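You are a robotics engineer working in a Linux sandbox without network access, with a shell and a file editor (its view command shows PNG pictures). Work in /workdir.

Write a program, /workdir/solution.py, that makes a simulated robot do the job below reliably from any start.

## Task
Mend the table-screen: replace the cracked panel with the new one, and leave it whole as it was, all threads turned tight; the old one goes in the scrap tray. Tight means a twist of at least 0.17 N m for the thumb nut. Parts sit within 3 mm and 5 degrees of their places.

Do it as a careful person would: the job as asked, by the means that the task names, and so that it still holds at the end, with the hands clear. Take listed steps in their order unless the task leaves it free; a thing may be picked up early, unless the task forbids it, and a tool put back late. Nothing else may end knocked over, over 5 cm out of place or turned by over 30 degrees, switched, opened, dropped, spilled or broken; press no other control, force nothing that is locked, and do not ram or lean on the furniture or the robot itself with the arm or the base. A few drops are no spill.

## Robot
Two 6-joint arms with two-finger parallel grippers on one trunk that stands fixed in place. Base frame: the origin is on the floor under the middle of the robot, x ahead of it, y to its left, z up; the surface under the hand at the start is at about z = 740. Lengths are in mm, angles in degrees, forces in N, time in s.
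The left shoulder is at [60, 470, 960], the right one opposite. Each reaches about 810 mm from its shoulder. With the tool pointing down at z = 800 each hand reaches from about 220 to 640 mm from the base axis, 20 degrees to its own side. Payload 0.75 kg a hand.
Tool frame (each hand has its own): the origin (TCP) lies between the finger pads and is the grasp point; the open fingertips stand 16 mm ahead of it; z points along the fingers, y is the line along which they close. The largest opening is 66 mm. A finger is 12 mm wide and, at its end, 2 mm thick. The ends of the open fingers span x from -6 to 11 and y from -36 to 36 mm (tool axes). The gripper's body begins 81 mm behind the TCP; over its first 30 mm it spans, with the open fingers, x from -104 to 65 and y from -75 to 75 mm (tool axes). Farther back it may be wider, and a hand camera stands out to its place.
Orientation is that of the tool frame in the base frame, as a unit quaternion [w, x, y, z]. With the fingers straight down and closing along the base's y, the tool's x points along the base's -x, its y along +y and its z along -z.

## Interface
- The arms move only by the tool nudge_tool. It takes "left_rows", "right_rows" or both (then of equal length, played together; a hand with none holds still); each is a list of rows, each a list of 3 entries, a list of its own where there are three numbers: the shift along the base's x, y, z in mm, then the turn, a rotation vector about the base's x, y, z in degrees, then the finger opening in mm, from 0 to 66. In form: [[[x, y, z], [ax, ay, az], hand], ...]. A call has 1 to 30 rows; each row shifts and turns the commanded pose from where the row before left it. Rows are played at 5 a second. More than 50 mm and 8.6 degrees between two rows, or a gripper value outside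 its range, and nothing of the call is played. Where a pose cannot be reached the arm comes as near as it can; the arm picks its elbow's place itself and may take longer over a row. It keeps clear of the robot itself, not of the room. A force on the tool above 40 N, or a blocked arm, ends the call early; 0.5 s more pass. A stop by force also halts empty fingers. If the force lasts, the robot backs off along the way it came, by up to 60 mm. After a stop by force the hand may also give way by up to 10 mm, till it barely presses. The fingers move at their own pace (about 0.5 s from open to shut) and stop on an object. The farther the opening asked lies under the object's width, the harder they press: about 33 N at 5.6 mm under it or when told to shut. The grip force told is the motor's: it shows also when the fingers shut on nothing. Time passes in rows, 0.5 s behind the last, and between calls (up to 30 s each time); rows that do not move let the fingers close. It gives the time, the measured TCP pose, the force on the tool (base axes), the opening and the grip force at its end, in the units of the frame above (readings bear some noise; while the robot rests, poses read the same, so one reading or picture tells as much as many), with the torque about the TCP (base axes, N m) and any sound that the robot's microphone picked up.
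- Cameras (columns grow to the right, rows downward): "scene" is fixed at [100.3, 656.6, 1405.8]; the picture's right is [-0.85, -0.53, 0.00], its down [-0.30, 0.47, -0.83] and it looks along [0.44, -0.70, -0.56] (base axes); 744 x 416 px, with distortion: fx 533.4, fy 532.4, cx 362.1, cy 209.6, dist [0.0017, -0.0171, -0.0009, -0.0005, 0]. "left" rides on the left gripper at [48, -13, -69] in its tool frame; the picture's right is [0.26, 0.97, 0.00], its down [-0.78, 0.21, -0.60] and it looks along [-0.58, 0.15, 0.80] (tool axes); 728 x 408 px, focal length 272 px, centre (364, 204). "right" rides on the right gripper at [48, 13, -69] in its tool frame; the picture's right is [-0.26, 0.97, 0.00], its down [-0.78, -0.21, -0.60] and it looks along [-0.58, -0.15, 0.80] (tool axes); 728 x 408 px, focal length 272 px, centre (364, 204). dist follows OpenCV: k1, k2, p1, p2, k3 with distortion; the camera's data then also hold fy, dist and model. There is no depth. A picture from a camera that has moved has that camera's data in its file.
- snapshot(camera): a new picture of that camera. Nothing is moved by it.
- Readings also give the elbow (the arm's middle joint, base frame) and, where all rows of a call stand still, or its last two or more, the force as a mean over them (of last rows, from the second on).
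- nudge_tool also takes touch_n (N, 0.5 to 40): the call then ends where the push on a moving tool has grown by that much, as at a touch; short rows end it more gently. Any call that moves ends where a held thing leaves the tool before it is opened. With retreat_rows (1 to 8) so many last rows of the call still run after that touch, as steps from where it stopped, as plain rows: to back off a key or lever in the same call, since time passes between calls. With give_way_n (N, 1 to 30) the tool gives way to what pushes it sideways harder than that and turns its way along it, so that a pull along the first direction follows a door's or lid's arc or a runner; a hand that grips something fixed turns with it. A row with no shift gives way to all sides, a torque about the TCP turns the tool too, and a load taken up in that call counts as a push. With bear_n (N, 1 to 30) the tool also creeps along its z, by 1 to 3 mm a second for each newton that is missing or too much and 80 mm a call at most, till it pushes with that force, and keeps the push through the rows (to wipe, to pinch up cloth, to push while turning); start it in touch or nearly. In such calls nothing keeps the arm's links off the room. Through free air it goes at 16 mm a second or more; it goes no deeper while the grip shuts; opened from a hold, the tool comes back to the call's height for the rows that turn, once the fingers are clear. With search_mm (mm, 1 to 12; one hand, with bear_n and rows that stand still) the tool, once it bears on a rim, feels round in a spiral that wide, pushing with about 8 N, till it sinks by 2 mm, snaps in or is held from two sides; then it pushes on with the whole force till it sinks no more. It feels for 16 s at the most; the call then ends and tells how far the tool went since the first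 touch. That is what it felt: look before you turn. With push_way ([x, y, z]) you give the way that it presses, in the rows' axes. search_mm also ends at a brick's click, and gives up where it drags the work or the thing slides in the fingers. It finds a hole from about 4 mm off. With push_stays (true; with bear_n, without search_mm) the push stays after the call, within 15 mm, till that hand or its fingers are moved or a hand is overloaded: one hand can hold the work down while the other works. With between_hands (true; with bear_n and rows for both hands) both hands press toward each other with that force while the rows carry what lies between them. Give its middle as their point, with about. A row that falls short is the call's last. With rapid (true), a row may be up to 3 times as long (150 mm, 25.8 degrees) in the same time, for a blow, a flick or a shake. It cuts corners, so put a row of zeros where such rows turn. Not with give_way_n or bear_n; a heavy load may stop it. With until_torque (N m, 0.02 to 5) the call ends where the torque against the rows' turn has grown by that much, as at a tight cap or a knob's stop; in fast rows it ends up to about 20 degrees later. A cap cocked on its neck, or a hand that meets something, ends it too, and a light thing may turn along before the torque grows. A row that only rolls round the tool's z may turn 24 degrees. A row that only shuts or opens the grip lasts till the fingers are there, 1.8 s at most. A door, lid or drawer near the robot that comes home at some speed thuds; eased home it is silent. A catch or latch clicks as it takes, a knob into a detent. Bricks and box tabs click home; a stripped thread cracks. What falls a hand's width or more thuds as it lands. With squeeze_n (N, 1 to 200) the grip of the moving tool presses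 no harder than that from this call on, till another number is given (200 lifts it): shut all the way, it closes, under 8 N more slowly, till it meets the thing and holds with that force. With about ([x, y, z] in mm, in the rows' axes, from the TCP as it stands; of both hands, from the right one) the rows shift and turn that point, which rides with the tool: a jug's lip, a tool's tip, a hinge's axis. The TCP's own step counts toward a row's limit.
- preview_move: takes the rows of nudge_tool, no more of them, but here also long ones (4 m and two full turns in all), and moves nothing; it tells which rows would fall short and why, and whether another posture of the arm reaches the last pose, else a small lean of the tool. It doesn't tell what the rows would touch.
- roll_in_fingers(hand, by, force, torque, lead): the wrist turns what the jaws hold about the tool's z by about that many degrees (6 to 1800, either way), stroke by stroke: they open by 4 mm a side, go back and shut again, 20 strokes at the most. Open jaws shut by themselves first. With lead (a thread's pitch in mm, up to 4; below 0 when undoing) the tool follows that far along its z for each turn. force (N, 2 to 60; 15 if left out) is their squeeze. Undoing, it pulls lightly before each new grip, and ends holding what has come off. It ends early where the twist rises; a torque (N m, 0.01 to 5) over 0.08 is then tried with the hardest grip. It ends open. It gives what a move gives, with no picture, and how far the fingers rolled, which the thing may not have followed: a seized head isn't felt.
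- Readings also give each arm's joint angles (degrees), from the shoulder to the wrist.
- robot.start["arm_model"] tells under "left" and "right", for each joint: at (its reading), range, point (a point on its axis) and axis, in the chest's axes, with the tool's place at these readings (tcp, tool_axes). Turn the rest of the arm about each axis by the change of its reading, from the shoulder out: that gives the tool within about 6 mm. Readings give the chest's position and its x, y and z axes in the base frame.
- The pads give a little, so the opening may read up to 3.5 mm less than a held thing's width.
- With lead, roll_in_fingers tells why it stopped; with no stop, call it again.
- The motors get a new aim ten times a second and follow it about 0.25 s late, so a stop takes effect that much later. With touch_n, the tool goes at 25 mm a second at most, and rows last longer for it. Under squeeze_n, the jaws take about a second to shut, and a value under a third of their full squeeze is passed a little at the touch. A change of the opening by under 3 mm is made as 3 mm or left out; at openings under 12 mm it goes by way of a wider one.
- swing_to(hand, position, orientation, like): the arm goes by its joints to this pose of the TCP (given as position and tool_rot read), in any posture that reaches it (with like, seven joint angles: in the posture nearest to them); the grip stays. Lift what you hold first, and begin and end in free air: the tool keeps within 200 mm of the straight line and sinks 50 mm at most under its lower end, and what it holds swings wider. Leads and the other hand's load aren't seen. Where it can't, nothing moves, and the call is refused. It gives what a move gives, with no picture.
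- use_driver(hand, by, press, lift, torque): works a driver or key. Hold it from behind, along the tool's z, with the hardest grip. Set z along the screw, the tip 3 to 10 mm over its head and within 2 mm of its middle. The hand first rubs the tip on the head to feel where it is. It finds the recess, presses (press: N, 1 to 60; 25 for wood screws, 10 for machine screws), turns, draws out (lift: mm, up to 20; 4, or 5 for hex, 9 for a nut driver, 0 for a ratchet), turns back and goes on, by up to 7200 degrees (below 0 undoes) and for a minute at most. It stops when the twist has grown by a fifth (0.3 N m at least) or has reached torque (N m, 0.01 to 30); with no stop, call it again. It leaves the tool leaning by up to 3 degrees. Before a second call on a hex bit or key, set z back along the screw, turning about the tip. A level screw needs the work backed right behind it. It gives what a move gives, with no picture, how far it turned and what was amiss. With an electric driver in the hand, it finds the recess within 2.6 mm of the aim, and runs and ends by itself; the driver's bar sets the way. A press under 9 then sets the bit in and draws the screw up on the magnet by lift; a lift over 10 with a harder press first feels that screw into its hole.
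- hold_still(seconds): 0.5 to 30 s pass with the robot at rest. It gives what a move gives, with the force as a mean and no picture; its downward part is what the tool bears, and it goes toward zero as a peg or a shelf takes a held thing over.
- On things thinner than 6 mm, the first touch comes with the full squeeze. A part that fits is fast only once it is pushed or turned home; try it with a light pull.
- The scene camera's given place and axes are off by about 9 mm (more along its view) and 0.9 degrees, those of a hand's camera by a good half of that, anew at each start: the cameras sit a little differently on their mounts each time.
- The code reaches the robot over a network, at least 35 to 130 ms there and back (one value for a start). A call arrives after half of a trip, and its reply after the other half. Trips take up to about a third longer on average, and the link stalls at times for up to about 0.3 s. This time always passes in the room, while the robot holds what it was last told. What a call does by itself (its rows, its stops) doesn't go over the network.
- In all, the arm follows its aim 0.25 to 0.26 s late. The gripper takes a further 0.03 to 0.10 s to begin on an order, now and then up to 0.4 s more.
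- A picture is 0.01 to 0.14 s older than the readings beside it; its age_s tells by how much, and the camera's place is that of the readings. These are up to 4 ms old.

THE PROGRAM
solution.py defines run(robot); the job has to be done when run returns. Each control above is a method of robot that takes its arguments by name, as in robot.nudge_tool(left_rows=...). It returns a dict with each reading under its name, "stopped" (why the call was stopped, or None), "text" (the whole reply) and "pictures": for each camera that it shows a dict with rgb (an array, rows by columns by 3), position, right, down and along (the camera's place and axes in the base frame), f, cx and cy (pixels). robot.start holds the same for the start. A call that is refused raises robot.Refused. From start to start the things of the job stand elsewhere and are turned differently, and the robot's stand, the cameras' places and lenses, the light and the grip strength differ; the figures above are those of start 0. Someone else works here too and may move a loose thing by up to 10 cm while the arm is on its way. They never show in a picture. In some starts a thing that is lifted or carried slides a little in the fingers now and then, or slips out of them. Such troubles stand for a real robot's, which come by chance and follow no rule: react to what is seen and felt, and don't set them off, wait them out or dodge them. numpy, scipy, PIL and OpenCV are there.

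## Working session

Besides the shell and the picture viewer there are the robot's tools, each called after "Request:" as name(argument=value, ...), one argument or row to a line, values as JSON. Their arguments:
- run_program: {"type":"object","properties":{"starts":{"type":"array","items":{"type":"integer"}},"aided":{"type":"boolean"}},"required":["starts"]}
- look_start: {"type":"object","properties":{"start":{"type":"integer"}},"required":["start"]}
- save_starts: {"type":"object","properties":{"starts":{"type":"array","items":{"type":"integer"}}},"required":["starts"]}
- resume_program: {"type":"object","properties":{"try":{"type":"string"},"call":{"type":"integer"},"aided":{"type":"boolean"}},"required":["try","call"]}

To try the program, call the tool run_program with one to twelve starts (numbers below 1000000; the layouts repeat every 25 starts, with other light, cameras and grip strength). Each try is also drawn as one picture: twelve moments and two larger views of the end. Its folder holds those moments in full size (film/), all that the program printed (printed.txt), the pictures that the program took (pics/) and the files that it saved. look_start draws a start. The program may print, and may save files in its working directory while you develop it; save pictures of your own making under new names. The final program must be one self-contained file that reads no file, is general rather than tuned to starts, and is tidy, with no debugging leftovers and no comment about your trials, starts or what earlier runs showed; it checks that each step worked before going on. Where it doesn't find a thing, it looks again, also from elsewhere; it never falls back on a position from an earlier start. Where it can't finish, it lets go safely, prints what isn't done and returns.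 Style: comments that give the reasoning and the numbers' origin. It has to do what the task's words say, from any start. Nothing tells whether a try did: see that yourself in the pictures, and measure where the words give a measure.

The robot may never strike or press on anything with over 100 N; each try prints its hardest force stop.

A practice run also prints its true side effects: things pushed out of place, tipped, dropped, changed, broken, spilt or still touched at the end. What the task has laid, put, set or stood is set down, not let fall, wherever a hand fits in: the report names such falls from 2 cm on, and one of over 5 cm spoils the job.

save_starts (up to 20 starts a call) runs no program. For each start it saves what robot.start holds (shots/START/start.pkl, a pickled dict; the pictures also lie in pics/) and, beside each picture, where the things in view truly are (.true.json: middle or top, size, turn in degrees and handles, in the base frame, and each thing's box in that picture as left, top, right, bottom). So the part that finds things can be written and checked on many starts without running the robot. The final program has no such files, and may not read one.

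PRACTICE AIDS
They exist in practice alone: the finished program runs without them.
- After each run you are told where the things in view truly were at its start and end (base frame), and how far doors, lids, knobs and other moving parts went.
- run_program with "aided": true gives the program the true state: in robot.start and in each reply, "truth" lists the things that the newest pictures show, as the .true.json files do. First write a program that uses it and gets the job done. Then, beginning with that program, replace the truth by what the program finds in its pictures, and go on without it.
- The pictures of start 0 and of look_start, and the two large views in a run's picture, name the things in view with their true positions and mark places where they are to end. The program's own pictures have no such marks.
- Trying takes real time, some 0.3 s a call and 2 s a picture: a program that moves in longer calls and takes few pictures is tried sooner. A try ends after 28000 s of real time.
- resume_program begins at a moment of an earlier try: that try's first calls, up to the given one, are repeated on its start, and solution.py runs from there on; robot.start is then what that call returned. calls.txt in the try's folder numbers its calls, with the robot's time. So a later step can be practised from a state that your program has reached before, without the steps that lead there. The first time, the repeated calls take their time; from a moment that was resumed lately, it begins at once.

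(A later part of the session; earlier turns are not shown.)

```bash
cd /workdir; sed -n 1,440p src/g_job.py
```

```text
# ---------------------------------------------------------------------------------------------
# The job
# ---------------------------------------------------------------------------------------------
FINGERTIP = np.array([3.5, 0, TIP])  # the middle of the shut fingers' ends
NUT_GRIP = pose((0, 0, TIP + 3.5), DOWN)  # fingertips just under the nut's twelve-sided head
NUT_WIDE, RAIL_WIDE, POST_WIDE, PANEL_WIDE = 25.0, 24.0, 21.5, 6.0
NUT_OPEN, RAIL_OPEN, PANEL_OPEN = 36, 44, 30
NUT_FREE = 158.0  # six turns of 1 mm over the rail the nut leaves the thread
LEAN = 40         # leaning so far over a nut, the gripper's body is still 8 mm clear of the table
STROKE = 168.0    # the last joint turns this far either way
# The twist read at a tight nut: the task's 0.17 N m, 0.04 for the wrist's own friction, 0.04 for the
# hand's weight on the nut, and a margin. The fingers only slip round the nut at about 0.55.
TIGHT = 0.32


def edge_grips(height, offsets, leans):
    """Grips across an upright plate with the fingertips at this height, the most upright first.

    The hand leans within the plate's plane, which gives it up to 100 mm more reach. Its camera
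    is kept on the upper side.
    """
    choices = sorted(product(offsets, leans, (1, -1)), key=lambda c: 1.5 * c[0] + c[1])
    return [pose((0, side * offset, height), turn([-side * lean, 0, 0]) @ turn(UP * 90 * side) @ DOWN)
            @ pose(-FINGERTIP) for offset, lean, side in choices]


def nut_grips(nut):
    """Grips on a nut as it lies, in groups by how far the fingers are off its axis.

    The last group takes a nut that lies on its rim by the faces, only to bring it into the open.
    """
    where, groups = nut.world(), {}
    axis = where[:3, 2]
    heading = np.degrees(np.arctan2(axis[1], axis[0]))
    yaws = range(0, 360, 30) if tilt_of(where) < 20 else heading + np.add.outer((0, 20, -20), range(0, 360, 90)).ravel()
    for yaw, lean in product(sorted(yaws, key=lambda yaw: abs(wrap(yaw))), range(-LEAN, LEAN + 1, 10)):
        # The fingertips go 4 mm past the middle of the head, but stay 3 mm over what it lies on.
        tool = pose(apply(where, HEAD), turn(UP * yaw) @ turn([0, lean, 0]) @ DOWN) @ pose(4 * UP - FINGERTIP)
        tool = shifted(tool, UP * max(0, nut.lowest() + 3 - apply(tool, [(-2, 0, TIP), (9, 0, TIP)])[:, 2].min()))
        across, off = abs(tool[:3, 1] @ axis), np.degrees(np.arccos(np.clip(-tool[:3, 2] @ axis, -1, 1)))
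        if off < 3 and axis[2] > 0.99:
            groups.setdefault(0, []).append(upright(0, 0, 0, yaw - yaw_of(where)) @ NUT_GRIP)
        elif across < 0.4 or across > 0.9:
            groups.setdefault(round(off / 10 + 3 * across + 20 * (across > 0.9)), []).append(inv(where) @ tool)
    return [groups[key] for key in sorted(groups)]


RAIL_GRIPS = edge_grips(3.5, (0,), (0, 10, 20, 30))
POST_GRIPS = edge_grips(95, (79,), (50, 60, 70))
PANEL_GRIPS = edge_grips(PANEL_HIGH - 25, (0, 15, 30), (0, 10, 20, 30))
PANEL_OUT = POST_TOP - BASE_TOP  # the panel is out of its grooves when it has risen so far
RAIL_OUT = STUD_TOP - POST_TOP   # and the rail off the studs
HALF_TURN = upright(0, 0, 0, 180)


class Job(Worker):
    def __init__(self, robot):
        self.stand = Thing("screen", stand_shape(), yaws=range(-81, 90, 9))
        self.rail = Thing("rail", rail_shape())
        self.nuts = [Thing(f"{side} thumb nut", nut_shape(), yaws=[0]) for side in ("left", "right")]
        self.old = Thing("cracked panel", panel_shape())
        self.new = Thing("new panel", panel_shape(), pose(UP * HOLDER_FLOOR), range(0, 180, 6))
        self.holder = Thing("holder", holder_shape())
        self.tray = Thing("scrap tray", tray_shape())
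        self.leaflet = Thing("leaflet", leaflet_shape())
        super().__init__(robot, [self.stand, self.rail, *self.nuts, self.old, self.new,
                                 self.holder, self.tray, self.leaflet])
        self.seats = {self.rail: pose(UP * POST_TOP), self.old: pose(UP * BASE_TOP), self.new: pose(UP * BASE_TOP),
                      self.nuts[0]: pose((0, STUD_Y, RAIL_TOP)), self.nuts[1]: pose((0, -STUD_Y, RAIL_TOP))}
        for thing in (self.rail, self.old, *self.nuts):
            self.scene.put(thing, self.stand, self.seats[thing], [0.1, 0.1, 0.1, 0.3, 0.3, 0.15])
        self.scene.put(self.holder, self.new, np.eye(4), [0.01] * 6)
        for nut in self.nuts:
            nut.shelves = [self.stand, self.holder]
        self.screen_home, self.tight, self.put_off = None, set(), set()
        self.surveyed = self.shaken = self.scrapped = False

    # -- survey --

    def calibrate(self):
        """Find each camera's true mount from its own fingers, seen wide and half open."""
        start = self.scene.robot.start
        for arm in self.arms:
            shots = [(start["pictures"][arm.name]["rgb"], arm.width)]
            arm.swing(arm.posture(self.home(arm)))
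            for opening in (24, 50):
                arm.grip(opening)
                shots.append((self.scene.robot.snapshot(camera=arm.name)["pictures"][arm.name]["rgb"], arm.width))
            arm.grip(66)
            arm.camera.calibrate(shots)

    def survey(self):
        scene, stand = self.scene, self.stand
        first = self.search(stand)
        scene.put(self.leaflet, None, stand.world(), [0.01] * 6)
        # Each arm sees the screen from two sides, which tells how far its joints' readings are off.
        # These pictures also show the bare table before the screen, and where to seek the rest.
        hints = {self.tray: (0, None), self.new: (0, None)}
        for arm in (first, self.other(first)):
            for aim, heading, pitch in (((-90, 0, 40), -80 * arm.side, 50), (stand.middle, 0, 70)):
                self.make_way(arm)
                if self.face(arm, apply(stand.world(), aim), heading, pitch, 360) and scene.look(arm, stand):
                    scene.note_table(arm, scene.shot)
                    for thing, (best, _) in hints.items():
                        where, area, shown = scene.guess(arm, scene.shot, thing, table_grid((420, 0), (220, 650), 16))
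                        if area * shown > best:
                            hints[thing] = area * shown, where
        self.screen_home = stand.world()
        scene.put(self.leaflet, None, self.screen_home, [0.01] * 6)
        for thing, (_, where) in hints.items():
            thing.pose = where
            self.search(thing)
        # Wherever the screen stands, there is table.
        scene.bare[stand.shape[0].gap(apply(inv(stand.world()), scene.cells + UP * 10)) < 25] = 1
        self.surveyed = True

    def search(self, thing):
        """Where someone else has moved the screen, that is its place from now on."""
        before = thing.pose
        arm = super().search(thing)
        if thing is self.stand and self.surveyed:
            self.screen_home = thing.world() @ inv(before) @ self.screen_home
        return arm

    # -- reach --

    def strain(self):
        """How far the arms have to stretch at most, for the nuts and the panels' ways out and in."""
        top = self.stand.world() @ pose(UP * (POST_TOP + 14))
        arms = [self.by_nearness(thing.world()[:3, 3])[0] for thing in (self.tray, self.holder)]
        return max([min(arm.stretch(top @ grip) for grip in PANEL_GRIPS) for arm in arms]
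                   + [self.nut_arm(nut).stretch(self.over_stud(nut)) for nut in self.nuts])

    def parking_plan(self):
        """Places for the parts that are still to come off or are in a hand, or None.

        Where room is scarce, the long rail has to have the first pick.
        """
        hands = {}
        for thing in (*self.nuts, self.rail):
            if thing.parent in self.arms:
                hands[thing] = thing.parent, inv(thing.pose)
            elif thing.parent is self.old.parent is self.stand:
                hands[thing] = self.rail_hand() if thing is self.rail else (self.nut_arm(thing), NUT_GRIP)
        for order in (list(hands), list(hands)[::-1]):
            plan, taken = {}, []
            for thing in order:
                arm, grip = hands[thing]
                where = plan[thing] = self.parking(arm, thing, grip, taken)
                if where is None:
                    break
                taken += [(prism, where) for prism in thing.shape]
                taken += [(prism, where @ grip) for prism in gripper_shape(RAIL_OPEN) if prism.middle[2] > 0]
            else:
                return plan
        return None

    def choose(self, thing, grips, places, opening, arms=None, but=(), spare=0):
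        """The first arm and grip that can have a thing at all these poses, with room for the hand."""
        for arm in arms or self.by_nearness(places[0][:3, 3]):
            obstacles = self.scene.solids([other for other in self.scene.things
                                           if not any(map(other.rides_on, (thing, *but, *self.arms)))])
            obstacles.append((PLATFORM, np.eye(4)))
            # Grips with under 25 mm of reach to spare come last, the easiest first.
            for grip in sorted(grips, key=lambda grip: max(REACH - 25, *(arm.stretch(place @ grip) for place in places))):
                tools = [place @ grip for place in places]
                if (all(arm.stretch(tool) < REACH - spare for tool in tools)
                        and all(arm.posture(tool) is not None for tool in tools)
                        and all(room(tool, hand(opening), obstacles, spare) > 2
                                for tool in tools + [tools[0] @ pose(-UP * 45)])):
                    return arm, grip
        raise Trouble(f"no grip on the {thing.name} is within reach")

    def place_for_screen(self, suits):
        """The nearest place on the table to which the screen can slide and at which it suits."""
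        stand, here, gaps = self.stand, self.stand.world(), self.bare_gap()
        others = self.scene.solids([thing for thing in self.scene.things
                                    if not thing.rides_on(stand) and thing is not self.leaflet])
        places = [shifted(self.leaflet.world(), shift) for shift in product(range(-160, 21, 10), range(-100, 101, 10), [0])]
        try:
            for where in [here] + sorted(places, key=lambda where: norm((where - here)[:3, 3])):
                stand.pose = where
                way = [(stand.shape[2], shifted(where, part * (here - where)[:3, 3])) for part in (0, 0.25, 0.5, 0.75)]
                if suits() and (where is here or (self.on_bare(gaps, apply(where, [(-30, 0, 0)]))[0] > 10
                                                  and clearance(way, others, 6) >= 6)):
                    return where
        finally:
            stand.pose = here
        raise Trouble("there is no place where the arms reach all of the screen")

    def slide_screen(self, where, arms):
        """Take the screen by a post and slide it to this place. The hand keeps hold of it."""
        stand = self.stand
        for arm in arms:
            with suppress(Trouble):
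                own_side = [grip for grip in POST_GRIPS if grip[1, 3] * arm.side > 0]
                _, grip = self.choose(stand, own_side, [stand.world(), where], RAIL_OPEN, [arm])
                break
        else:
            raise Trouble("no post of the screen is within reach")
        self.locate(arm, stand)
        self.reach_round(arm, stand, grip, RAIL_OPEN, (50,))
        self.clasp(arm, stand, POST_WIDE)
        self.take(arm, stand, grip)
        beyond = np.zeros(3)
        for _ in range(4):
            # Only the place and the turn about the vertical are changed, so the base stays flat.
            here = stand.world()
            slide = upright(*where[:2, 3], 0, yaw_of(where)) @ inv(upright(*here[:2, 3], 0, yaw_of(here)))
            way = (where - here)[:3, 3] * [1, 1, 0]
            if norm(way) < 5 and abs(yaw_of(slide)) < 5:
                break
            # The screen's drag holds the soft arm back, so it is aimed beyond, by what was missed so far.
            beyond += way * min(0.7, (8 if beyond.any() else 4) / max(norm(way), 1))
            arm.line(shifted(slide @ arm.world(), beyond), 30, learn=False)
            self.scene.loosen(stand, on_table(1, 2))
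            self.see(arm, stand)
            log('slid', short(stand.world()), 'to', short(where))
        arm.relax()
        return arm

    def move_screen(self, where):
        self.leave(self.slide_screen(where, self.by_nearness(self.tray.world()[:3, 3])))

    def draw_near(self):
        """Bring the screen to where the arms reach all of it, and have room to park its parts."""
        self.move_screen(self.place_for_screen(lambda: self.strain() < REACH - 8 and self.parking_plan() is not None))

    def make_room(self, thing, hold):
        """Slide the screen away from a thing that could be taken so (arm, grip, opening) but for it."""
        if hold is None:
            raise Trouble(f"no grip on the {thing.name} is within reach")
        _, grip, opening = hold
        hands = [(prism, thing.world() @ grip @ pose(-UP * back))
                 for prism in gripper_shape(opening) for back in (0, 45)]
        self.move_screen(self.place_for_screen(
            lambda: self.strain() < REACH - 8
            and clearance(hands, self.scene.solids(self.scene.group(self.stand)), 15) >= 15))

    def leave(self, arm):
        """Let go of a thing that stands on the table, back off and see that it stands there."""
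        thing = self.held(arm)
        where = thing.world()
        arm.relax()
        arm.grip(RAIL_OPEN)
        self.scene.put(thing, None, upright(*where[:2, 3], TABLE, yaw_of(where)), on_table(3, 2))
        self.back_off(arm, 50)
        if not thing.fallen:
            self.see(arm, thing)

    @staticmethod
    def lie_for(thing, grip):
        """How a thing is to be set down: upright, or a fallen nut as nearly so as the hand can lean."""
        if not thing.fallen:
            return np.eye(4)
        turns = {lean: turn([0, lean, 0]) @ DOWN @ grip[:3, :3].T for lean in range(-LEAN, LEAN + 1, 2)}
        return resting(thing.shape, turns[max(turns, key=lambda lean: turns[lean][2, 2] - abs(lean) / 1e4)])

    def regrips(self, arm, nut, where):
        """If a nut that this hand sets down so can be taken on from there: by the best grips, or the next."""
        if arm is self.nut_arm(nut) and not nut.fallen:
            return True
        lying, rights_itself = Thing(nut.name, nut.shape), where[2, 2] > np.cos(35 * RAD)
        lying.pose = upright(*where[:2, 3], TABLE, 0) if rights_itself else where
        grips = sum(nut_grips(lying)[:1 if rights_itself else 2], [])
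        arms = [self.nut_arm(nut)] if rights_itself else self.arms
        with suppress(Trouble):
            return self.choose(nut, grips, [lying.pose], NUT_OPEN, arms, spare=8)
        return False

    def parking(self, arm, thing, grip, taken):
        """The best pose on bare table at which this hand can set a thing down, or None."""
        scene, gaps, lie = self.scene, self.bare_gap(), self.lie_for(thing, grip)
        # Beyond the tray the table may end, and a wooden floor looks just like it.
        x, y = scene.cells[..., 0], scene.cells[..., 1]
        places = scene.cells[(gaps > 15) & (x < self.leaflet.world()[0, 3] + 30)
                             & (y > self.tray.world()[1, 3]) & (y < self.holder.world()[1, 3] + 170)]
        others = [other for other in scene.things if other is not thing and other.parent not in self.arms]
        obstacles = scene.solids(others) + taken + [(PLATFORM, np.eye(4))]
        outline = np.concatenate([prism.points[::12] for prism in thing.shape] + [apply(grip, [(3, 25, TIP), (3, -25, TIP)])])
        palm = np.array(list(product(np.linspace(-104, 65, 6), np.linspace(-75, 75, 6), [-81])))
        options = []
        for yaw in (0, 90, 180, -90) if thing is self.rail else range(0, 360, 45):
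            # All places are first judged at once, by a few points of the thing and the hand.
            turned = upright(0, 0, 0, yaw) @ lie
            wrist = apply(turned @ grip, (0, 0, -arm.hand_length)) + UP * 60
            edge = self.on_bare(gaps, places[:, None] + apply(turned, outline)).min(1)
            fit = np.flatnonzero((edge > 6) & (norm(places + wrist - arm.shoulder, axis=1) < REACH - 10))
            points = places[fit, None] + apply(turned, np.r_[outline, apply(grip, palm)])
            free = np.min([prism.gap(apply(inv(frame), points)).min(1) for prism, frame in obstacles], 0)
            # A good place is near, has room, isn't hidden behind the screen nor right at the shoulder.
            cost = (norm(places[fit] - thing.world()[:3, 3], axis=1)
                    + 8 * np.maximum(20 - edge[fit], 0) + 8 * np.maximum(25 - free, 0)
                    + 300 * (places[fit, 0] > self.stand.world()[0, 3])
                    + 2 * np.maximum(300 - norm((places[fit] - arm.shoulder)[:, :2], axis=1), 0))
            options += [(cost[k], *places[fit[k]], yaw) for k in np.flatnonzero(free > 10)]
        for _, *place in sorted(options):
            where = upright(*place) @ lie
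            solids = [(prism, where) for prism in thing.shape] + [(prism, where @ grip) for prism in gripper_shape(RAIL_OPEN)]
            if (clearance(solids, obstacles, 10) >= 10 and arm.smooth([shifted(where @ grip, UP * 45), where @ grip])
                    and (thing is self.rail or self.regrips(arm, thing, where))):
                return where
        return None

    def park(self, arm):
        thing = self.held(arm)
        if thing in self.nuts and not thing.fallen:
            thing.pose = pose(thing.pose[:3, 3], inv(NUT_GRIP)[:3, :3])  # a round thing has no turn of its own
        plan = self.parking_plan()
        if plan is None:
            raise Trouble(f"there is no bare place for the {thing.name}")
        where = plan[thing]
        log('park at', short(where))
        self.travel(arm, shifted(self.bring(arm, where), UP * 45))
        arm.line(shifted(self.bring(arm, where), UP * (12 if thing in self.nuts else 20)), 60)
        touched = arm.touch_down(self.bring(arm, where), 10)
        log('touch at', short(thing.world()))
        # It may have slid in the fingers, by as much as they overlap it, and so touch that much sooner.
        if not touched or thing.lowest() > TABLE + (10 if thing in self.nuts else 22):
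            self.scene.bare[norm(self.scene.cells - where[:3, 3], axis=2) < 60] = 0
            self.rise(arm, 55)
            raise Trouble(f"there is no bare table under the {thing.name}")
        thing.fallen = where[2, 2] < np.cos(15 * RAD)
        self.leave(arm)

    # -- nuts --

    def nut_pose(self, arm, nut):
        """The grip on a nut with the hand turned as it is."""
        return upright(*nut.world()[:3, 3], yaw_of(arm.world() @ pose(axes=DOWN))) @ NUT_GRIP

    def nut_height(self, nut):
        return (inv(self.stand.world()) @ nut.world())[2, 3]

    def over_stud(self, nut):
        """The hand's pose with the nut 12 mm over the tip of its stud."""
        return self.stand.world() @ shifted(self.seats[nut], UP * 25) @ NUT_GRIP

    def nut_arm(self, nut):
        return min(self.arms, key=lambda arm: arm.stretch(self.over_stud(nut)))

    def wind_back(self, arm, nut, way):
        """Open, turn the hand back for a stroke this way round, and centre it on the nut anew."""
        arm.grip(NUT_OPEN)
        arm.roll(-way * STROKE)
        # Each stroke drags the light screen along by about 1 mm and half a degree.
        self.scene.loosen(self.stand, on_table(2, 2))
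        self.scene.loosen(nut, [0, 0, 0, 0.1, 0.1, 1])
        self.see(arm, nut)
        arm.settle(self.nut_pose(arm, nut), 0.9)

    def break_loose(self, arm, nut):
        """The first stroke. It takes about as much twist as spins the light screen on the table.

        So the hand bears down on the nut, and a look after 16 degrees tells which of them turns.
        """
        self.clasp(arm, nut, NUT_WIDE)
        start, grip, yaw = arm.aim[5], arm.world(), yaw_of(self.stand.world())
        for press in (4, 7, 10):
            arm.line(shifted(grip, -UP * press), 20, learn=False, ease=False)
            arm.roll(start - arm.spin * 16)
            self.scene.loosen(self.stand, on_table(1, 5), nut.world())
            self.see(arm, nut)
            log('loosen', press, short(self.stand.world()), arm.twist)
            if abs(wrap(yaw_of(self.stand.world()) - yaw)) < 4:
                arm.roll(-arm.spin * STROKE)
                arm.relax()
                return
        raise Trouble(f"the screen turns along with the {nut.name}")

    def unscrew(self, nut):
        arm = self.nut_arm(nut)
        way = -arm.spin
        self.locate(arm, nut)
        self.reach_round(arm, nut, NUT_GRIP, NUT_OPEN, (30,))
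        for count in range(14):
            self.wind_back(arm, nut, way)
            free = self.nut_height(nut) > NUT_FREE - 1 and count >= 6
            log('stroke', count, '%.2f' % self.nut_height(nut), short(self.stand.pose))
            if count == 0:
                self.break_loose(arm, nut)
            else:
                self.clasp(arm, nut, NUT_WIDE, 12)
                arm.roll(way * STROKE)
            if free:
                break
        else:
            raise Trouble(f"the {nut.name} doesn't come off")
        self.clasp(arm, nut, NUT_WIDE)
        self.scene.put(nut, arm, inv(NUT_GRIP), [1.5, 1.5, 0.01, 1, 1, 1.5])
        self.rise(arm, 19, 30)
        self.see(arm, nut, self.stand)
        return arm

    # -- rail and panels --

    def rail_hand(self):
        where = self.stand.world() @ self.seats[self.rail]
        return self.choose(self.rail, RAIL_GRIPS, [where, shifted(where, UP * 55)], RAIL_OPEN, but=self.nuts)

    def lift_rail(self):
        rail = self.rail
        arm, grip = self.rail_hand()
        self.locate(arm, rail)
        self.reach_round(arm, rail, grip, RAIL_OPEN, (50,))
        self.clasp(arm, rail, RAIL_WIDE)
        self.take(arm, rail, grip)
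        self.rise(arm, 45, 30)
        self.see(arm, rail, self.stand)
        return arm

    def pull_old(self):
        old = self.old
        where = old.world()
        arms = self.by_nearness(self.tray.world()[:3, 3])[:1]
        arm, grip = self.choose(old, PANEL_GRIPS, [where, shifted(where, UP * (PANEL_OUT + 12))], PANEL_OPEN, arms)
        self.locate(arm, self.tray)
        self.locate(arm, old)
        self.reach_round(arm, old, grip, PANEL_OPEN, (50,))
        self.clasp(arm, old, PANEL_WIDE)
        self.take(arm, old, grip)
        self.rise(arm, PANEL_OUT + 12, 40)
        return arm

    def laying(self, arm, low, slope, flip, yaw):
        """The tool's poses for laying the held panel in the tray with the fingers at this slope.

        The panel's far edge is set on the tray's floor. Then the fingers open, its near edge
        lies on the lower one, and that takes it down and slips out so low over the floor.
        """
        side = self.tray.world() @ upright(0, 0, 0, yaw)
        foot, outward = side @ pose((-71, 0, TRAY_FLOOR + 3)), side[:3, 0]
        tool = self.bring(arm, foot @ pose(axes=turn([0, 90 - slope, 0])) @ flip)
        tips = apply(inv(foot) @ tool, FINGERTIP + np.outer([1, -1], [0, RAIL_OPEN / 2, 0]))
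        x, _, z = tips[tips[:, 2].argmin()]
        down = (np.sqrt((PANEL_HIGH - 8) ** 2 - low ** 2) - x) * outward + (low - z) * UP
        # On the way the hand gives up its lean within the panel's plane, so that it gets lower.
        lean = np.degrees(np.arctan(tool[2, 0] / tool[2, 2]))
        steps = [(0, 0, 0), (0.5, 0, 0), (1, 0, 0), (1, 20, 0), (1, 22, 20), (1, 26, 60)]
        return [shifted(tool, down * part + outward * out + UP * up) @ pose(FINGERTIP, turn([0, lean * part, 0]))
```

```bash
cd /workdir; sed -n 441,900p src/g_job.py
```

```text
                @ pose(-FINGERTIP) for part, out, up in steps]

    def lay_in_tray(self, arm, sure=False):
        tray, panel = self.tray, self.held(arm)
        obstacles = self.obstacles(arm, tray) + [(prism, tray.world()) for prism in tray.shape[1:]]
        for manner in product(range(18, 50, 6), range(35, 71, 5), (np.eye(4), HALF_TURN), (90, -90)):
            way = self.laying(arm, *manner)
            hover = shifted(way[0], UP * 50)
            if all(room(tool, hand(RAIL_OPEN), obstacles) > 6 for tool in way) and arm.smooth([hover] + way):
                path = self.route(arm, hover)
                if path is not None:
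                    break
        else:
            raise Trouble("the hand has no room over the scrap tray")
        log('laying', manner[:2], manner[3], [round(room(tool, hand(44), obstacles)) for tool in way])
        arm.follow(path)
        self.scene.unsettle(tray, 2, 1)
        if not self.scene.look(arm, tray) and not sure:
            # Either the tray has been moved, or the panel hides too much of it.
            self.retire(arm)
            self.locate(self.other(arm), tray)
            self.make_way(arm)
            return self.lay_in_tray(arm, True)
        way = self.laying(arm, *manner)
        arm.line(shifted(way[0], UP * 15), 40, learn=False)
        arm.touch_down(way[0], 2)
        log('foot', short(inv(tray.world()) @ panel.world()))
        self.scene.put(panel, tray, inv(tray.world()) @ self.lying(panel.world()), [8, 0.3, 0.3, 0.5, 8, 8])
        arm.grip(RAIL_OPEN)
        for tool in (way[2], way[3], way[5]):
            arm.line(tool, 40, learn=False)
        self.locate(arm, tray)
        # The panel's face covers 0.55 of the tray's floor.
        floor = apply(inv(arm.world() @ arm.camera.mount) @ tray.world(), table_grid((0, 0), (100, 75), 5) - UP * (TABLE - 10))
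        self.scrapped = sample(self.scene.shot.paint[CREAM], arm.camera.pixel(floor)).mean() > 0.3
        log('lies', sample(self.scene.shot.paint[CREAM], arm.camera.pixel(floor)).mean())

    @staticmethod
    def lying(leaning):
        """The pose of a leaning panel when it has sunk flat about its lower edge."""
        flat = leaning[:3, 2] * [1, 1, 0]
        flat /= norm(flat)
        face = UP * np.sign(leaning[2, 0])
        return pose((*leaning[:2, 3], TABLE + TRAY_FLOOR + 3), np.c_[face, np.cross(flat, face), flat])

    def hold_for_seat(self, thing, but=()):
        """Arm, grip and opening with which the new panel or the rail can be taken and set in, or None."""
        grips, wide, entry = ((RAIL_GRIPS, RAIL_OPEN, RAIL_OUT) if thing is self.rail
                              else (PANEL_GRIPS, PANEL_OPEN, PANEL_OUT))
        where, seat = thing.world(), self.stand.world() @ self.seats[thing]
        options = []
        for flip, opening in product((np.eye(4), HALF_TURN), (wide, wide - 8)):
            places = [where, shifted(where, UP * 60), seat @ flip, shifted(seat, UP * (entry + 14)) @ flip]
            with suppress(Trouble):
                arm, grip = self.choose(thing, grips, places, opening, but=but)
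                roll = arm.posture(where @ grip)[5] - arm.posture(seat @ flip @ grip)[5]
                cost = arm.stretch(where @ grip) + 3 * tilt_of(grip) + abs(roll) / 10
                options.append(((-opening, cost), (arm, grip, opening)))
        return min(options, key=lambda option: option[0])[1] if options else None

    def fetch(self, thing):
        """Pick up the new panel or the rail."""
        self.locate(self.by_nearness(thing.world()[:3, 3])[0], thing)
        hold = self.hold_for_seat(thing)
        if hold is None:
            return self.make_room(thing, self.hold_for_seat(thing, [self.stand]))
        arm, grip, opening = hold
        self.reach_round(arm, thing, grip, opening, (60,))
        self.clasp(arm, thing, RAIL_WIDE if thing is self.rail else PANEL_WIDE)
        if self.holder.parent is thing:
            self.scene.hand_over(self.holder, None, on_table(3, 2))
        self.take(arm, thing, grip)
        self.rise(arm, 45, 30)
        return arm

    def seat_for(self, arm, thing):
        """The thing's seat, turned whichever way round the hand reaches better."""
        seats = [self.seats[thing] @ flip for flip in (np.eye(4), HALF_TURN)]
        return min(seats, key=lambda seat: arm.stretch(self.bring(arm, self.stand.world() @ seat)))

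    def watch(self, arm, thing, seat):
        """Have the other hand's camera look on from two sides while this one sets a thing in."""
        helper, stand = self.other(arm), self.stand
        keep_out = [(prism, self.bring(arm, stand.world() @ shifted(seat, UP * height)))
                    for prism in gripper_shape(RAIL_OPEN) for height in (0, 60)]
        target = apply(stand.world(), (0, 25 * helper.side, POST_TOP - 10))
        helper.grip(66)
        self.scene.unsettle(stand, 2, 1)
        self.scene.unsettle(thing, 6, 5)
        if self.face(helper, target, yaw_of(stand.world()) + 15 * arm.side, 30, 250, keep_out):
            self.scene.look(helper, thing, stand)
        if not self.face(helper, target, yaw_of(stand.world()) + 60 * arm.side, 30, 250, keep_out):
            raise Trouble(f"the {helper.name} arm finds no place to look from")
        self.see(helper, thing, stand)

    def miss(self, thing, seat):
        """How far a thing is from its seat, in the screen's axes."""
        return between(seat, inv(self.stand.world()) @ thing.world())

    def set_in(self, arm):
        """Lower the held rail onto its studs, or the held panel into its grooves."""
        thing, stand, helper = self.held(arm), self.stand, self.other(arm)
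        seat = self.seat_for(arm, thing)
        # The round tips of the studs guide the rail. The panel has only 1 mm of play either way, so it
        # is tilted: its near corner goes in first, well inside, and is slid out to the groove's back.
        entry, tilt, inside, outside = (RAIL_OUT, 0, 0, 0) if thing is self.rail else (PANEL_OUT, 4, -4, 2.5)
        corners = np.array([[0, side * PANEL_HALF, seat[2, 3]] for side in (helper.side, arm.side)])

        def over(height, tilt=0, out=0, across=0, swing=0):
            """The tool's pose for the near corner at this height, and the far one raised or swung."""
            axes = turn([arm.side * tilt, 0, swing / (2 * PANEL_HALF * RAD)])
            corner = pose(corners[0] + [across, helper.side * out, height], axes)
            return self.bring(arm, stand.world() @ corner @ pose(-corners[0]) @ seat)

        def heights(shift):
            """Look how high both corners are, after the screen may have been pushed so far."""
            self.scene.loosen(thing, [1, 1, 0.5, 0.3, 0.5, 0.5])
            self.scene.unsettle(stand, shift, shift / 2)
            self.see(helper, thing, stand)
            out = apply(inv(stand.world()) @ thing.world() @ inv(seat), corners)[:, 2] - seat[2, 3]
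            log('seen', self.miss(thing, seat), out)
            return out

        def stretch():
            return max(arm.stretch(over(entry + 14)), arm.stretch(over(entry + 5, tilt, inside)))

        # It is first held before the screen, as it may hang lower in the fingers than it was taken.
        self.make_way(arm)
        if not self.over_seat(thing):
            if stretch() > REACH:
                self.retire(arm)
                self.leave(self.slide_screen(self.place_for_screen(lambda: stretch() < REACH - 8), [helper]))
            self.travel(arm, over(entry + 14, across=-35))
        self.watch(arm, thing, seat)
        if not self.over_seat(thing):
            if stretch() > REACH + 3:
                raise Trouble(f"the {thing.name} has slid, and its seat is out of reach")
            arm.line(over(entry + 12, across=self.miss(thing, seat)[3]), 40)
            arm.line(over(entry + 12), 40)
        if heights(0.3).max() > entry - 4:
            # The camera tells the way across to about 1 mm; tries after the second go round that.
            for across in (0, 0, 1.3, -1.3, 2.3, -2.3):
                arm.settle(over(entry + 5, tilt, inside, across), 0.8, 2)
                heights(0.3)
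                arm.settle(over(entry + 5, tilt, inside, across), 0.6, 4)
                arm.line(over(entry - 6, tilt, inside, across), 12, learn=False)
                if heights(0.7)[0] < entry - 3:
                    break
            else:
                raise Trouble(f"the {thing.name} doesn't go in")
            for swing in (0, 0, 1.5, -1.5, 2.7, -2.7):
                arm.line(over(entry - 6, tilt, outside, 0, swing), 10, learn=False)
                arm.line(over(entry - 10, 0, 0.8 * outside, 0, swing), 6, learn=False)
                if heights(1).max() < entry - 5:
                    break
            else:
                arm.line(over(entry + 10), 20)
                raise Trouble(f"the {thing.name} goes in at one end only")
        for height in (entry / 2, -2, -8, -16):
            arm.line(over(min(height, self.miss(thing, seat)[5])), 30, learn=False)
            left = heights(2).max()
            if left < 2:
                break
        arm.relax()
        if left > 15:
            raise Trouble(f"the {thing.name} sticks half way in")
        arm.grip(RAIL_OPEN)
        self.scene.put(thing, stand, shifted(seat, UP * left / 2), [0.5 + left / 4, 0.3, 0.3, 0.4, 0.6, 2 + left / 2])
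        self.rise(arm, 50)
        self.see(helper, stand)
        log('free', self.miss(thing, seat))

    # -- nuts, going on --

    def nut_hold(self, nut, but=()):
        """The best arm, grip and opening for picking a nut up, or None."""
        arms = [self.nut_arm(nut), self.other(self.nut_arm(nut))]
        places = [nut.world(), shifted(nut.world(), UP * 60)]
        for grips, opening in product(nut_grips(nut), (RAIL_OPEN, NUT_OPEN)):
            with suppress(Trouble):
                return *self.choose(nut, grips, places, opening, arms, but), opening
        return None

    def fetch_nut(self, nut):
        """Pick a nut up, straight from above if it stands upright and in the open.

        Else it is taken with the hand leaning one way and parked with it leaning the other way,
        which turns it by up to 80 degrees each time.
        """
        self.locate(self.nut_arm(nut), nut, 220)
        if nut.fallen:
            self.study(nut)
        hold = self.nut_hold(nut)
        if hold is None:
            # A nut that has fallen beside the new panel is in the open once that has left its holder.
            if self.seated(self.new) and self.seated(self.rail):
                self.make_room(nut, self.nut_hold(nut, [self.stand]))
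            self.put_off.add(nut)
            return
        self.put_off.discard(nut)
        arm, grip, opening = hold
        log('grip', arm.name, opening, short(nut.world() @ grip), 'off', np.degrees(np.arccos(-grip[2, 2])))
        self.reach_round(arm, nut, grip, opening, (45, 20))
        self.clasp(arm, nut, (NUT_HIGH, NUT_WIDE) if nut.fallen else NUT_WIDE)
        # The pads turn it square to themselves: they lie on its rim, or else on its faces.
        axis = grip[2, :3] * ([0, 1, 0] if arm.width < 19 and abs(grip[2, 1]) > 0.1 else [1, 0, 1])
        head = apply(inv(arm.world()) @ nut.world(), HEAD) * [1, 0, 1]
        axes = DOWN @ Rotation.align_vectors([DOWN @ axis], [UP])[0].as_matrix()
        self.scene.put(nut, arm, pose(head, axes) @ pose(-HEAD), [1, 1, 1, 1, 1, 1])
        nut.fallen = grip[2, 2] > -0.999
        self.rise(arm, 40)

    def start_nut(self, arm):
        """Slip the held nut over the tip of its stud, and give it a first turn under light pressure."""
        nut, stand = self.held(arm), self.stand

        def over(height):
            place = apply(stand.world() @ self.seats[nut], UP * (height - RAIL_TOP))
            return self.bring(arm, upright(*place, yaw_of(nut.world())))

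        self.make_way(arm)
        self.travel(arm, self.over_stud(nut))
        self.scene.unsettle(stand, 2, 1)
        self.scene.unsettle(nut, 2.5, 3)
        self.see(arm, nut, stand)
        arm.roll(-arm.spin * STROKE)
        self.see(arm, nut, stand)
        for attempt in range(6):
            arm.settle(over(STUD_TOP + 4), 0.8, 2)
            self.see(arm, nut, stand)
            log('hover', self.miss(nut, self.seats[nut]))
            arm.settle(over(STUD_TOP + 4), 0.5, 4)
            log('settled', self.miss(nut, self.seats[nut]))
            arm.line(over(NUT_FREE - 5), 12, learn=False, ease=False)
            log('lowered', self.miss(nut, self.seats[nut]))
            self.scene.loosen(stand, on_table(0.7, 0.5))
            self.scene.loosen(nut, [1, 1, 0, 0.3, 0.3, 1])
            self.see(arm, nut, stand)
            log('seen', self.miss(nut, self.seats[nut]))
            if self.nut_height(nut) < STUD_TOP - 3:
                break
        else:
            raise Trouble(f"the {nut.name} doesn't go onto its stud")
        self.scene.put(nut, stand, shifted(self.seats[nut], UP * (NUT_FREE - RAIL_TOP)), [0.1, 0.1, 0.1, 0.3, 0.3, 2])
        arm.roll(arm.spin * STROKE)
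        arm.relax()
        self.run_down(arm, nut, NUT_FREE - 2.5)
        self.back_off(arm, 25)

    def run_down(self, arm, nut, height):
        """Spin a nut down to this height with a light grip. The hand ends open and wound back."""
        for count in range(12):
            self.wind_back(arm, nut, arm.spin)
            log('stroke', count, '%.2f' % self.nut_height(nut), short(self.stand.world()))
            if self.nut_height(nut) < height:
                return
            # If three strokes haven't brought it down, it is pressed into its thread once more.
            if count % 3 == 2 and self.nut_height(nut) > NUT_FREE - 1.2:
                self.clasp(arm, nut, NUT_WIDE)
                arm.line(shifted(arm.world(), -UP * 5), 20, learn=False, ease=False)
                arm.roll(arm.spin * STROKE)
                arm.relax()
            else:
                self.clasp(arm, nut, NUT_WIDE, 12)
                arm.roll(arm.spin * STROKE)
        raise Trouble(f"the {nut.name} doesn't take its thread")

    def tighten(self, nut):
        """Screw a nut down with the hand of its own side, while the other hand holds the screen.

        Left to itself, the light screen spins round on the table at 0.13 N m.
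        """
        arm = self.arms[self.nuts.index(nut)]
        helper = self.other(arm)
        self.slide_screen(self.place_for_screen(lambda: arm.stretch(self.over_stud(nut)) < REACH - 8), [helper])
        self.reach_round(arm, nut, NUT_GRIP, NUT_OPEN, (22,))
        self.run_down(arm, nut, RAIL_TOP + 1.7)
        for _ in range(5):
            if self.turn_home(arm, nut):
                break
            self.wind_back(arm, nut, arm.spin)
        else:
            raise Trouble(f"the {nut.name} doesn't get tight")
        arm.relax()
        arm.grip(NUT_OPEN)
        self.see(arm, nut)
        log('tight at', self.nut_height(nut))
        if self.nut_height(nut) > RAIL_TOP + 2:
            raise Trouble(f"the {nut.name} is tight before it is down")
        self.tight.add(nut)
        self.back_off(arm, 22)
        self.leave(helper)

    def turn_home(self, arm, nut):
        """One stroke, step by step, with a look at the twist after each. True if the nut got tight.

        Once the nut bears on the rail, the twist grows by up to 0.02 N m a degree.
        """
        self.clasp(arm, nut, NUT_WIDE)
        last, step = 0.0, 3.0
        while arm.spin * arm.aim[5] + step < STROKE:
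            arm.roll(arm.aim[5] + arm.spin * step)
            twist = abs(arm.twist)
            if twist > 0.1: log('twist %.3f q7 %.1f w %.1f' % (arm.twist, arm.q[5], arm.width), truth('thumb nut'))
            if min(twist, last) > TIGHT - 0.03 and twist + last > 2 * TIGHT:
                return True
            last, step = twist, np.clip((TIGHT - twist) / 0.022, 1.5, 2 * step)
        return False

    # -- the order of the work --

    def seated(self, thing):
        return thing.parent is self.stand and thing.placed() and abs(self.miss(thing, self.seats[thing])[5]) < 3

    def over_seat(self, thing):
        return norm(self.miss(thing, self.seats[thing])[3:5]) < 10

    def at_home(self):
        """The screen has to end within 50 mm and 30 degrees of its place; this keeps well inside."""
        away = between(self.screen_home, self.stand.world())
        return norm(away[3:]) < 20 and norm(away[:3]) < 10

    def next_step(self):
        """What is due now, judged by where the parts are: a method and its arguments, or None."""
        stand, rail, old, new = self.stand, self.rail, self.old, self.new
        if self.shaken:
            return self.recover,
        if not self.surveyed:
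            return self.survey,
        for arm in self.arms:
            thing = self.held(arm)
            if thing is old:
                return self.lay_in_tray, arm
            if thing is new or (thing is rail and new.parent is stand):
                return self.set_in, arm
            if (thing in self.nuts and new.parent is rail.parent is stand and not thing.fallen
                    and arm.stretch(self.over_stud(thing)) < REACH + 3):
                return self.start_nut, arm
            if thing is not None:
                return self.park, arm
        for nut in self.nuts:
            if nut.fallen and nut not in self.put_off:
                return self.fetch_nut, nut
        whole = all(thing.parent is stand for thing in (new, rail, *self.nuts))
        if not whole and self.strain() > REACH - 1:
            return self.draw_near,
        if old.parent is stand:
            for nut in self.nuts:
                if nut.parent is stand:
                    return (self.draw_near,) if self.parking_plan() is None else (self.unscrew, nut)
            return (self.lift_rail,) if rail.parent is stand else (self.pull_old,)
        for thing in (new, rail):
            if not self.seated(thing):
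                return self.fetch, thing
        for nut in self.nuts:
            if nut.parent is not stand:
                return self.fetch_nut, nut
        # The nut that is nearer to its own arm comes first: the screen may have to slide for the other.
        for arm, nut in sorted(zip(self.arms, self.nuts), key=lambda pair: pair[0].stretch(self.over_stud(pair[1]))):
            if nut not in self.tight:
                return self.tighten, nut
        return None if self.at_home() else (self.move_screen, self.screen_home)

    def recover(self):
        """After a trouble: stop pushing, open the empty hands, and see how things stand now."""
        scene, stand, slipped = self.scene, self.stand, None
        self.shaken = False
        for arm in self.arms:
            thing = self.held(arm)
            arm.relax()
            if thing is stand:
                with suppress(Trouble):
                    self.leave(arm)
            elif thing is not None and arm.width < 1.5:
                slipped, over_seat = thing, self.over_seat(thing)
                below = upright(*thing.world()[:2, 3], TABLE, yaw_of(thing.world())) @ thing.rest
                scene.put(thing, None, None if thing is self.old else below, on_table(30, 30))
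                thing.fallen = thing in self.nuts
            if self.held(arm) is None:
                arm.grip(RAIL_OPEN)
        if not self.surveyed:
            return
        arm = next(arm for arm in self.by_nearness(stand.world()[:3, 3]) if self.held(arm) is None)
        scene.unsettle(stand, 5, 5)
        self.locate(arm, stand)
        if slipped is not None and over_seat:
            # It may have slid back down its studs or grooves.
            elsewhere = slipped.pose
            scene.put(slipped, stand, self.seats[slipped], [0.3, 0.3, 0.3, 0.4, 0.4, 4])
            if scene.look(arm, stand) and scene.shares[slipped] > SURE:
                slipped.fallen = False
                return
            scene.put(slipped, None, elsewhere, on_table(30, 30))
        if slipped is self.rail:
            self.search(slipped)

    # -- the end --

    def let_go(self, arm):
        """Put away what the hand still holds, or at least lower it onto whatever is under it."""
        thing = self.held(arm)
        if thing not in (None, self.stand) and not self.over_seat(thing):
            with suppress(Trouble):
                (self.lay_in_tray if thing in (self.old, self.new) else self.park)(arm)
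        if self.held(arm) is not None:
            with suppress(Trouble):
                arm.touch_down(shifted(arm.world(), UP * (TABLE - thing.lowest())), 5)
            arm.grip(RAIL_OPEN)
            self.scene.hand_over(thing, None, on_table(3, 3))
            self.back_off(arm, 50)

    def undone(self):
        checks = {"the cracked panel isn't in the scrap tray": self.old.parent is self.tray and self.scrapped,
                  "the new panel isn't in the screen": self.seated(self.new),
                  "the rail isn't on the screen": self.seated(self.rail),
                  "the screen isn't at its place": not self.surveyed or self.at_home()}
        checks.update({f"the {nut.name} isn't tightened": nut in self.tight for nut in self.nuts})
        return [text for text, done in checks.items() if not done]


def run(robot):
    job = Job(robot)
    job.calibrate()
    # The job has some 22 steps. Each trouble costs two more, and each regrasp of a fallen nut too.
    troubles = 0
    for _ in range(70):
        try:
            step = job.next_step()
            if step is None:
                break
            begin_step(job, step)  # DEV
            step[0](*step[1:])
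        except (Trouble, robot.Refused) as trouble:
            print(f"Trouble: {trouble}")
            note_trouble(job, trouble)  # DEV
            job.shaken, troubles = True, troubles + 1
            if troubles == 12:
                break
    for finish, arm in product((job.let_go, job.retire), job.arms):
        with suppress(Trouble, robot.Refused):
            finish(arm)
    print("Not done: " + "; ".join(job.undone()) if job.undone() else "The screen is mended.")
```

```bash
cd /workdir; cat dev/harness.py dev/e7.py; cat dev/lib.py; cat dev/ed.py; cat dev/expo.py; cat dev/sheet.py
```

```text
# ---- development harness ----
import pickle, time, os, sys
np.set_printoptions(precision=2,suppress=True,linewidth=220)
class Rec:
    def __init__(s,robot,n=0): s.r=robot; s.start=robot.start; s.Refused=robot.Refused; s.n=n; s.time=robot.start.get('time',0); s.truth=robot.start.get('truth')
    def __getattr__(s,name):
        if name.startswith('_') or name=='r': raise AttributeError(name)
        def call(**k):
            s.n+=1; r=getattr(s.r,name)(**k); s.time=r.get('time',s.time); s.last=r
            if r.get('truth'): s.truth=r['truth']
            CALLS.append((s.n,name,{a:b for a,b in k.items()},{a:b for a,b in r.items() if a not in('pictures','text','truth')},[l for l in r['text'].split('\n') if not l.startswith(('left','right','time:','chest'))]))
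            return r
        return call
    def __getstate__(s): return dict(n=s.n,time=s.time)
    def __setstate__(s,d): s.__dict__.update(d)
AB={'left thumb nut':'nutL','right thumb nut':'nutR','cracked panel':'old','new panel':'new','scrap tray':'tray'}
CALLS=[]; LAGS=[]; DEV={}
def log(*a):
    with open('log.txt','a') as f: print(f"[{DEV['rec'].n} {DEV['rec'].time:.0f}s]",*a,file=f)
def short(M): return f"({M[0,3]:.1f},{M[1,3]:.1f},{M[2,3]:.1f}|{' '.join('%.1f'%v for v in turn_of(M[:3,:3]))})"
def truth(name):
    t=DEV['rec'].truth or []; t=t if isinstance(t,list) else t['things']
    return [(x['centre'],x.get('yaw'),x.get('tilt')) for x in t if x['name']==name and 'centre' in x]
def overlay(scene,arm,shot,things,text=''):
    im=np.uint8(shot.rgb).copy(); o,own=scene.outline(arm,shot,things)
    if len(own):
        way,found=shot.find_edges(o,2)
        for p,w,f in zip(o.pixels,way,found): cv2.circle(im,tuple(np.int32(p*16)),14,(0,0,255) if f and abs(w)<1.2 else (255,0,0),-1,cv2.LINE_AA,4)
    cv2.putText(im,text,(4,400),0,.42,(255,255,0),1,cv2.LINE_AA); return im
_fit=Scene.fit
def fit_logged(self,arm,shot,things,*a,**k):
    n=DEV['rec'].n; DEV['k']=DEV.get('k',0)+1; tag=f"{n:04d}_{DEV['k']%100:02d}{arm.name[0]}"
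    if DEV.get('dump',True):
        keep=self.__dict__.pop('shot',None)
        pickle.dump((self,self.arms.index(arm),[self.things.index(t) for t in things],cv2.imencode('.png',np.uint8(shot.rgb))[1]),open(f'L{tag}.pkl','wb'))
        self.shot=keep
    t=time.process_time(); sh=_fit(self,arm,shot,things,*a,**k)
    txt=('%.2f ' if sh else 'FAIL %.2f ')%self.share+' '.join(f"{AB.get(t.name,t.name)}:{v:.2f}/{self.seen[t]:.0f}" for t,v in self.shares.items() if self.seen[t]>0)
    if DEV.get('verbose',True): log('  fit',arm.name[0],txt,f's{self.surprise:.1f}',*[f'{AB.get(t.name,t.name)}{short(t.pose)}' for t in things if not isinstance(t.parent,Thing)])
    cv2.imwrite(f'L{tag}.jpg',overlay(self,arm,shot,things,tag+' '+txt)[...,::-1],[1,88]); return sh
Scene.fit=fit_logged
_follow=Arm.follow
def follow_logged(self,path,*a,**k):
    _follow(self,path,*a,**k)
    if DEV.get('moves'): log('  move',self.name[0],len(path),'miss',between(self.tool_at(path[-1]),self.world()))
Arm.follow=follow_logged
def finish(): pickle.dump((CALLS,LAGS),open('calls.pkl','wb'))
def checkpoint(obj,name):
    sc=getattr(obj,'scene',obj); keep=sc.__dict__.pop('shot',None)
    pickle.dump(obj,open(f'ck_{name}.pkl','wb')); sc.shot=keep; log('CHECKPOINT',name)
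def restore(robot,path):
    class U(pickle.Unpickler):
        def find_class(s,m,n): return globals()[n] if n in globals() and not m.startswith(('numpy','scipy','builtins')) else super().find_class(m,n)
    obj=U(open(path,'rb')).load(); rec=getattr(obj,'scene',obj).robot
    if robot is not None: rec.r=robot; rec.start=robot.start; rec.Refused=robot.Refused; rec.truth=robot.start.get('truth')
    if hasattr(obj,'nuts') and not hasattr(obj.stand,'fallen'):
        for t in obj.scene.things: t.fallen=False; t.shelves=[obj.stand,obj.holder] if t in obj.nuts else []
    obj.__dict__.setdefault('put_off',set())
    for a in getattr(obj,'arms',[]): a.__dict__.setdefault('missed',[])
    if hasattr(obj,'leaflet'): obj.leaflet.shape=leaflet_shape()
    DEV['rec']=rec; return obj
def register():
    import types
    m=sys.modules['solmod']=types.ModuleType('solmod')
    for n,c in list(globals().items()):
        if isinstance(c,type) and c.__module__==__name__: c.__module__='solmod'; setattr(m,n,c)
real_run=run
def run(robot):
    register()
    try: exp(robot)
    except Exception as e:
        import traceback; log(traceback.format_exc()); print('CRASH',repr(e)[:150])
    finally: finish()

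def report(job,*names):
    log('EST',*[f"{t.name}{short(t.world())}" for t in job.scene.things if t.placed() and t.name in names])
def report(job):
    log('EST',*[f"{AB.get(t.name,t.name)}{short(t.world())}" for t in job.scene.things if t.placed() and t.parent is None and t.name not in('leaflet','holder')])
STOP=open('/workdir/dev/stop.txt').read().split()
DROPS=eval(open('/workdir/dev/drops.txt').read() or '{}')
class Stop(BaseException): pass
def begin_step(job,step):
    DEV['steps']=DEV.get('steps',0)+1; DEV['job']=job
    if step[0].__name__ in STOP and DEV['steps']>1: raise Stop
    checkpoint(job,f"{DEV['rec'].n}"); log('STEP',step[0].__name__,*[getattr(a,'name','') for a in step[1:]])
def note_trouble(job,e):
    log('TROUBLE',e); DEV['troubles']=DEV.get('troubles',0)+1; job.shaken=True; checkpoint(job,f"{DEV['rec'].n}t")
    if DEV['troubles']>(6 if DROPS else 4) and not os.path.exists('/workdir/dev/nolimit'): raise Stop
_travel=Worker.travel
def travel_dropping(self,arm,goal):
    thing=self.held(arm)
    if thing is not None:
        count=self.__dict__.setdefault('carries',{}); key=AB.get(thing.name,thing.name)+('+' if self.new.parent is self.stand else '-'); count[key]=count.get(key,0)+1
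        if key in DROPS and count[key]==1:
            path=self.route(arm,goal) or self.route(arm,goal,8)
            part=DROPS[key] if DROPS[key] is not None else np.random.default_rng().uniform(*((0.1,0.5) if '+' in key else (0.3,0.9)))
            arm.follow(path[:max(1,int(part*len(path)))]); log('TEST DROP',key,part,short(thing.world()))
            w=arm.width; arm.grip(min(66,w+12)); arm.grip(0); raise Trouble('test drop')
    _travel(self,arm,goal)
Worker.travel=travel_dropping
def exp(robot):
    global Job
    if robot.start.get('time',0)>0:
        job=restore(robot,open('/workdir/dev/resume.txt').read().strip()); job.calibrate=lambda:job.__dict__.pop('calibrate')
        real=Job
        def once(r):
            global Job
            Job=real; return job
        Job=once
    else:
        DEV['rec']=Rec(robot)
        if 'by_new' in DROPS:
            c=truth('new panel'); key=DROPS['by_new'].get(tuple(int(v) for v in c[0][0][:2])) if c else None
            DROPS.clear(); DROPS.update({k:None for k in (key or '').split()}); log('DROPS',DROPS)
    try: real_run(DEV['rec'])
    except Stop: print('stopped')
    report(DEV['job'])
import sys,glob,pickle,types
exec(''.join(open(f).read() for f in sorted(glob.glob('/workdir/src/*.py')))+open('/workdir/dev/harness.py').read(),globals())
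class Fake:
    def __init__(s,n): s.start=pickle.load(open(f'/workdir/shots/{n}/start.pkl','rb')); s.Refused=Exception
def loadfit(path):
    class U(pickle.Unpickler):
        def find_class(s,m,n): return globals()[n] if n in globals() and not m.startswith(('numpy','scipy','builtins')) else super().find_class(m,n)
    sc,ai,ti,png=U(open(path,'rb')).load(); arm=sc.arms[ai]; DEV['rec']=sc.robot
    if not hasattr(arm.camera,'table'): arm.camera.table=ref_of(int(path.split('start')[1].split('/')[0]),arm.name)
    [setattr(t,'shape',holder_shape()) for t in sc.things if t.name=='holder']
    return sc,arm,Shot(arm.camera,cv2.imdecode(png,1),arm.width),[sc.things[k] for k in ti]

@lru_cache
def ref_of(n,name): return Arm(Fake(n),name).camera.table
def loadjob(path):
    register(); return restore(None,path)
def sub(p,old,new,cnt=1):
    s=open(p).read(); assert s.count(old)>=1,(p,old[:60]); assert cnt==0 or s.count(old)==cnt,(p,old[:60],s.count(old)); open(p,'w').write(s.replace(old,new))
def span(p,a,b,new):
    s=open(p).read(); i=s.index(a); j=s.index(b,i) if b else len(s); open(p,'w').write(s[:i]+new+s[j:])
B,C,A,S,W,J=['/workdir/src/%s.py'%n for n in('b_shapes','c_camera','d_arm','e_scene','f_work','g_job')]
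exec(open('/workdir/dev/lib.py').read())
import os
rows=[]; 
for n in sorted(map(int,os.listdir('/workdir/shots'))):
    r=Fake(n)
    for h in('left','right'):
        A=Arm(r,h); rgb=r.start['pictures'][h]['rgb']; soft=cv2.GaussianBlur(rgb.astype(np.float32),(0,0),1.5)+6
        a=np.log(soft[...,1]/soft[...,0])-np.log(A.camera.table[1]/A.camera.table[0]); b=np.log(soft[...,1]/soft[...,2])-np.log(A.camera.table[1]/A.camera.table[2])
        g=(a>0.19)&(b>-0.12)&(b<0.15)&(soft[...,1]>70)&(A.camera.finger_mask(66)==0); g=cv2.erode(np.uint8(g),np.ones((3,3)))>0
        s=Shot(A.camera,rgb,66)
        sup=A.camera.calibrate([(rgb,A.width)])
        noise=np.median(np.abs(cv2.Laplacian(rgb[...,1].astype(np.float32),-1)))
        rows.append((n,h[0],*A.camera.table,np.log(A.camera.table[0]/A.camera.table[1]),np.log(A.camera.table[0]/A.camera.table[2]),g.sum(),np.median(a[g]),np.median(b[g]),np.median(soft[g][:,1])/A.camera.table[1],sup,noise,rgb.mean()))
pickle.dump(rows,open('/tmp/expo.pkl','wb'))
X=np.array([r[2:] for r in rows],float)
print('R G B r/g r/b ng ga gb gl cal noise mean'); print(np.nanpercentile(X,[0,2,10,50,90,98,100],axis=0))
for k,rev in((0,1),(0,0),(6,0),(9,0),(10,1)):
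    print(); 
    for r in sorted(rows,key=lambda r:r[2+k],reverse=bool(rev))[:7]: print(r[:2],np.array(r[2:]))
import cv2,numpy as np,sys,glob
d=sys.argv[1]; ims=[cv2.imread(sorted(glob.glob(f'{d}/L{int(n):04d}_*.jpg'))[-1]) for n in sys.argv[2:]]
if len(ims)%2: ims.append(ims[0]*0)
cv2.imwrite('/tmp/g.png',np.vstack([np.hstack(ims[i:i+2]) for i in range(0,len(ims),2)]))
```

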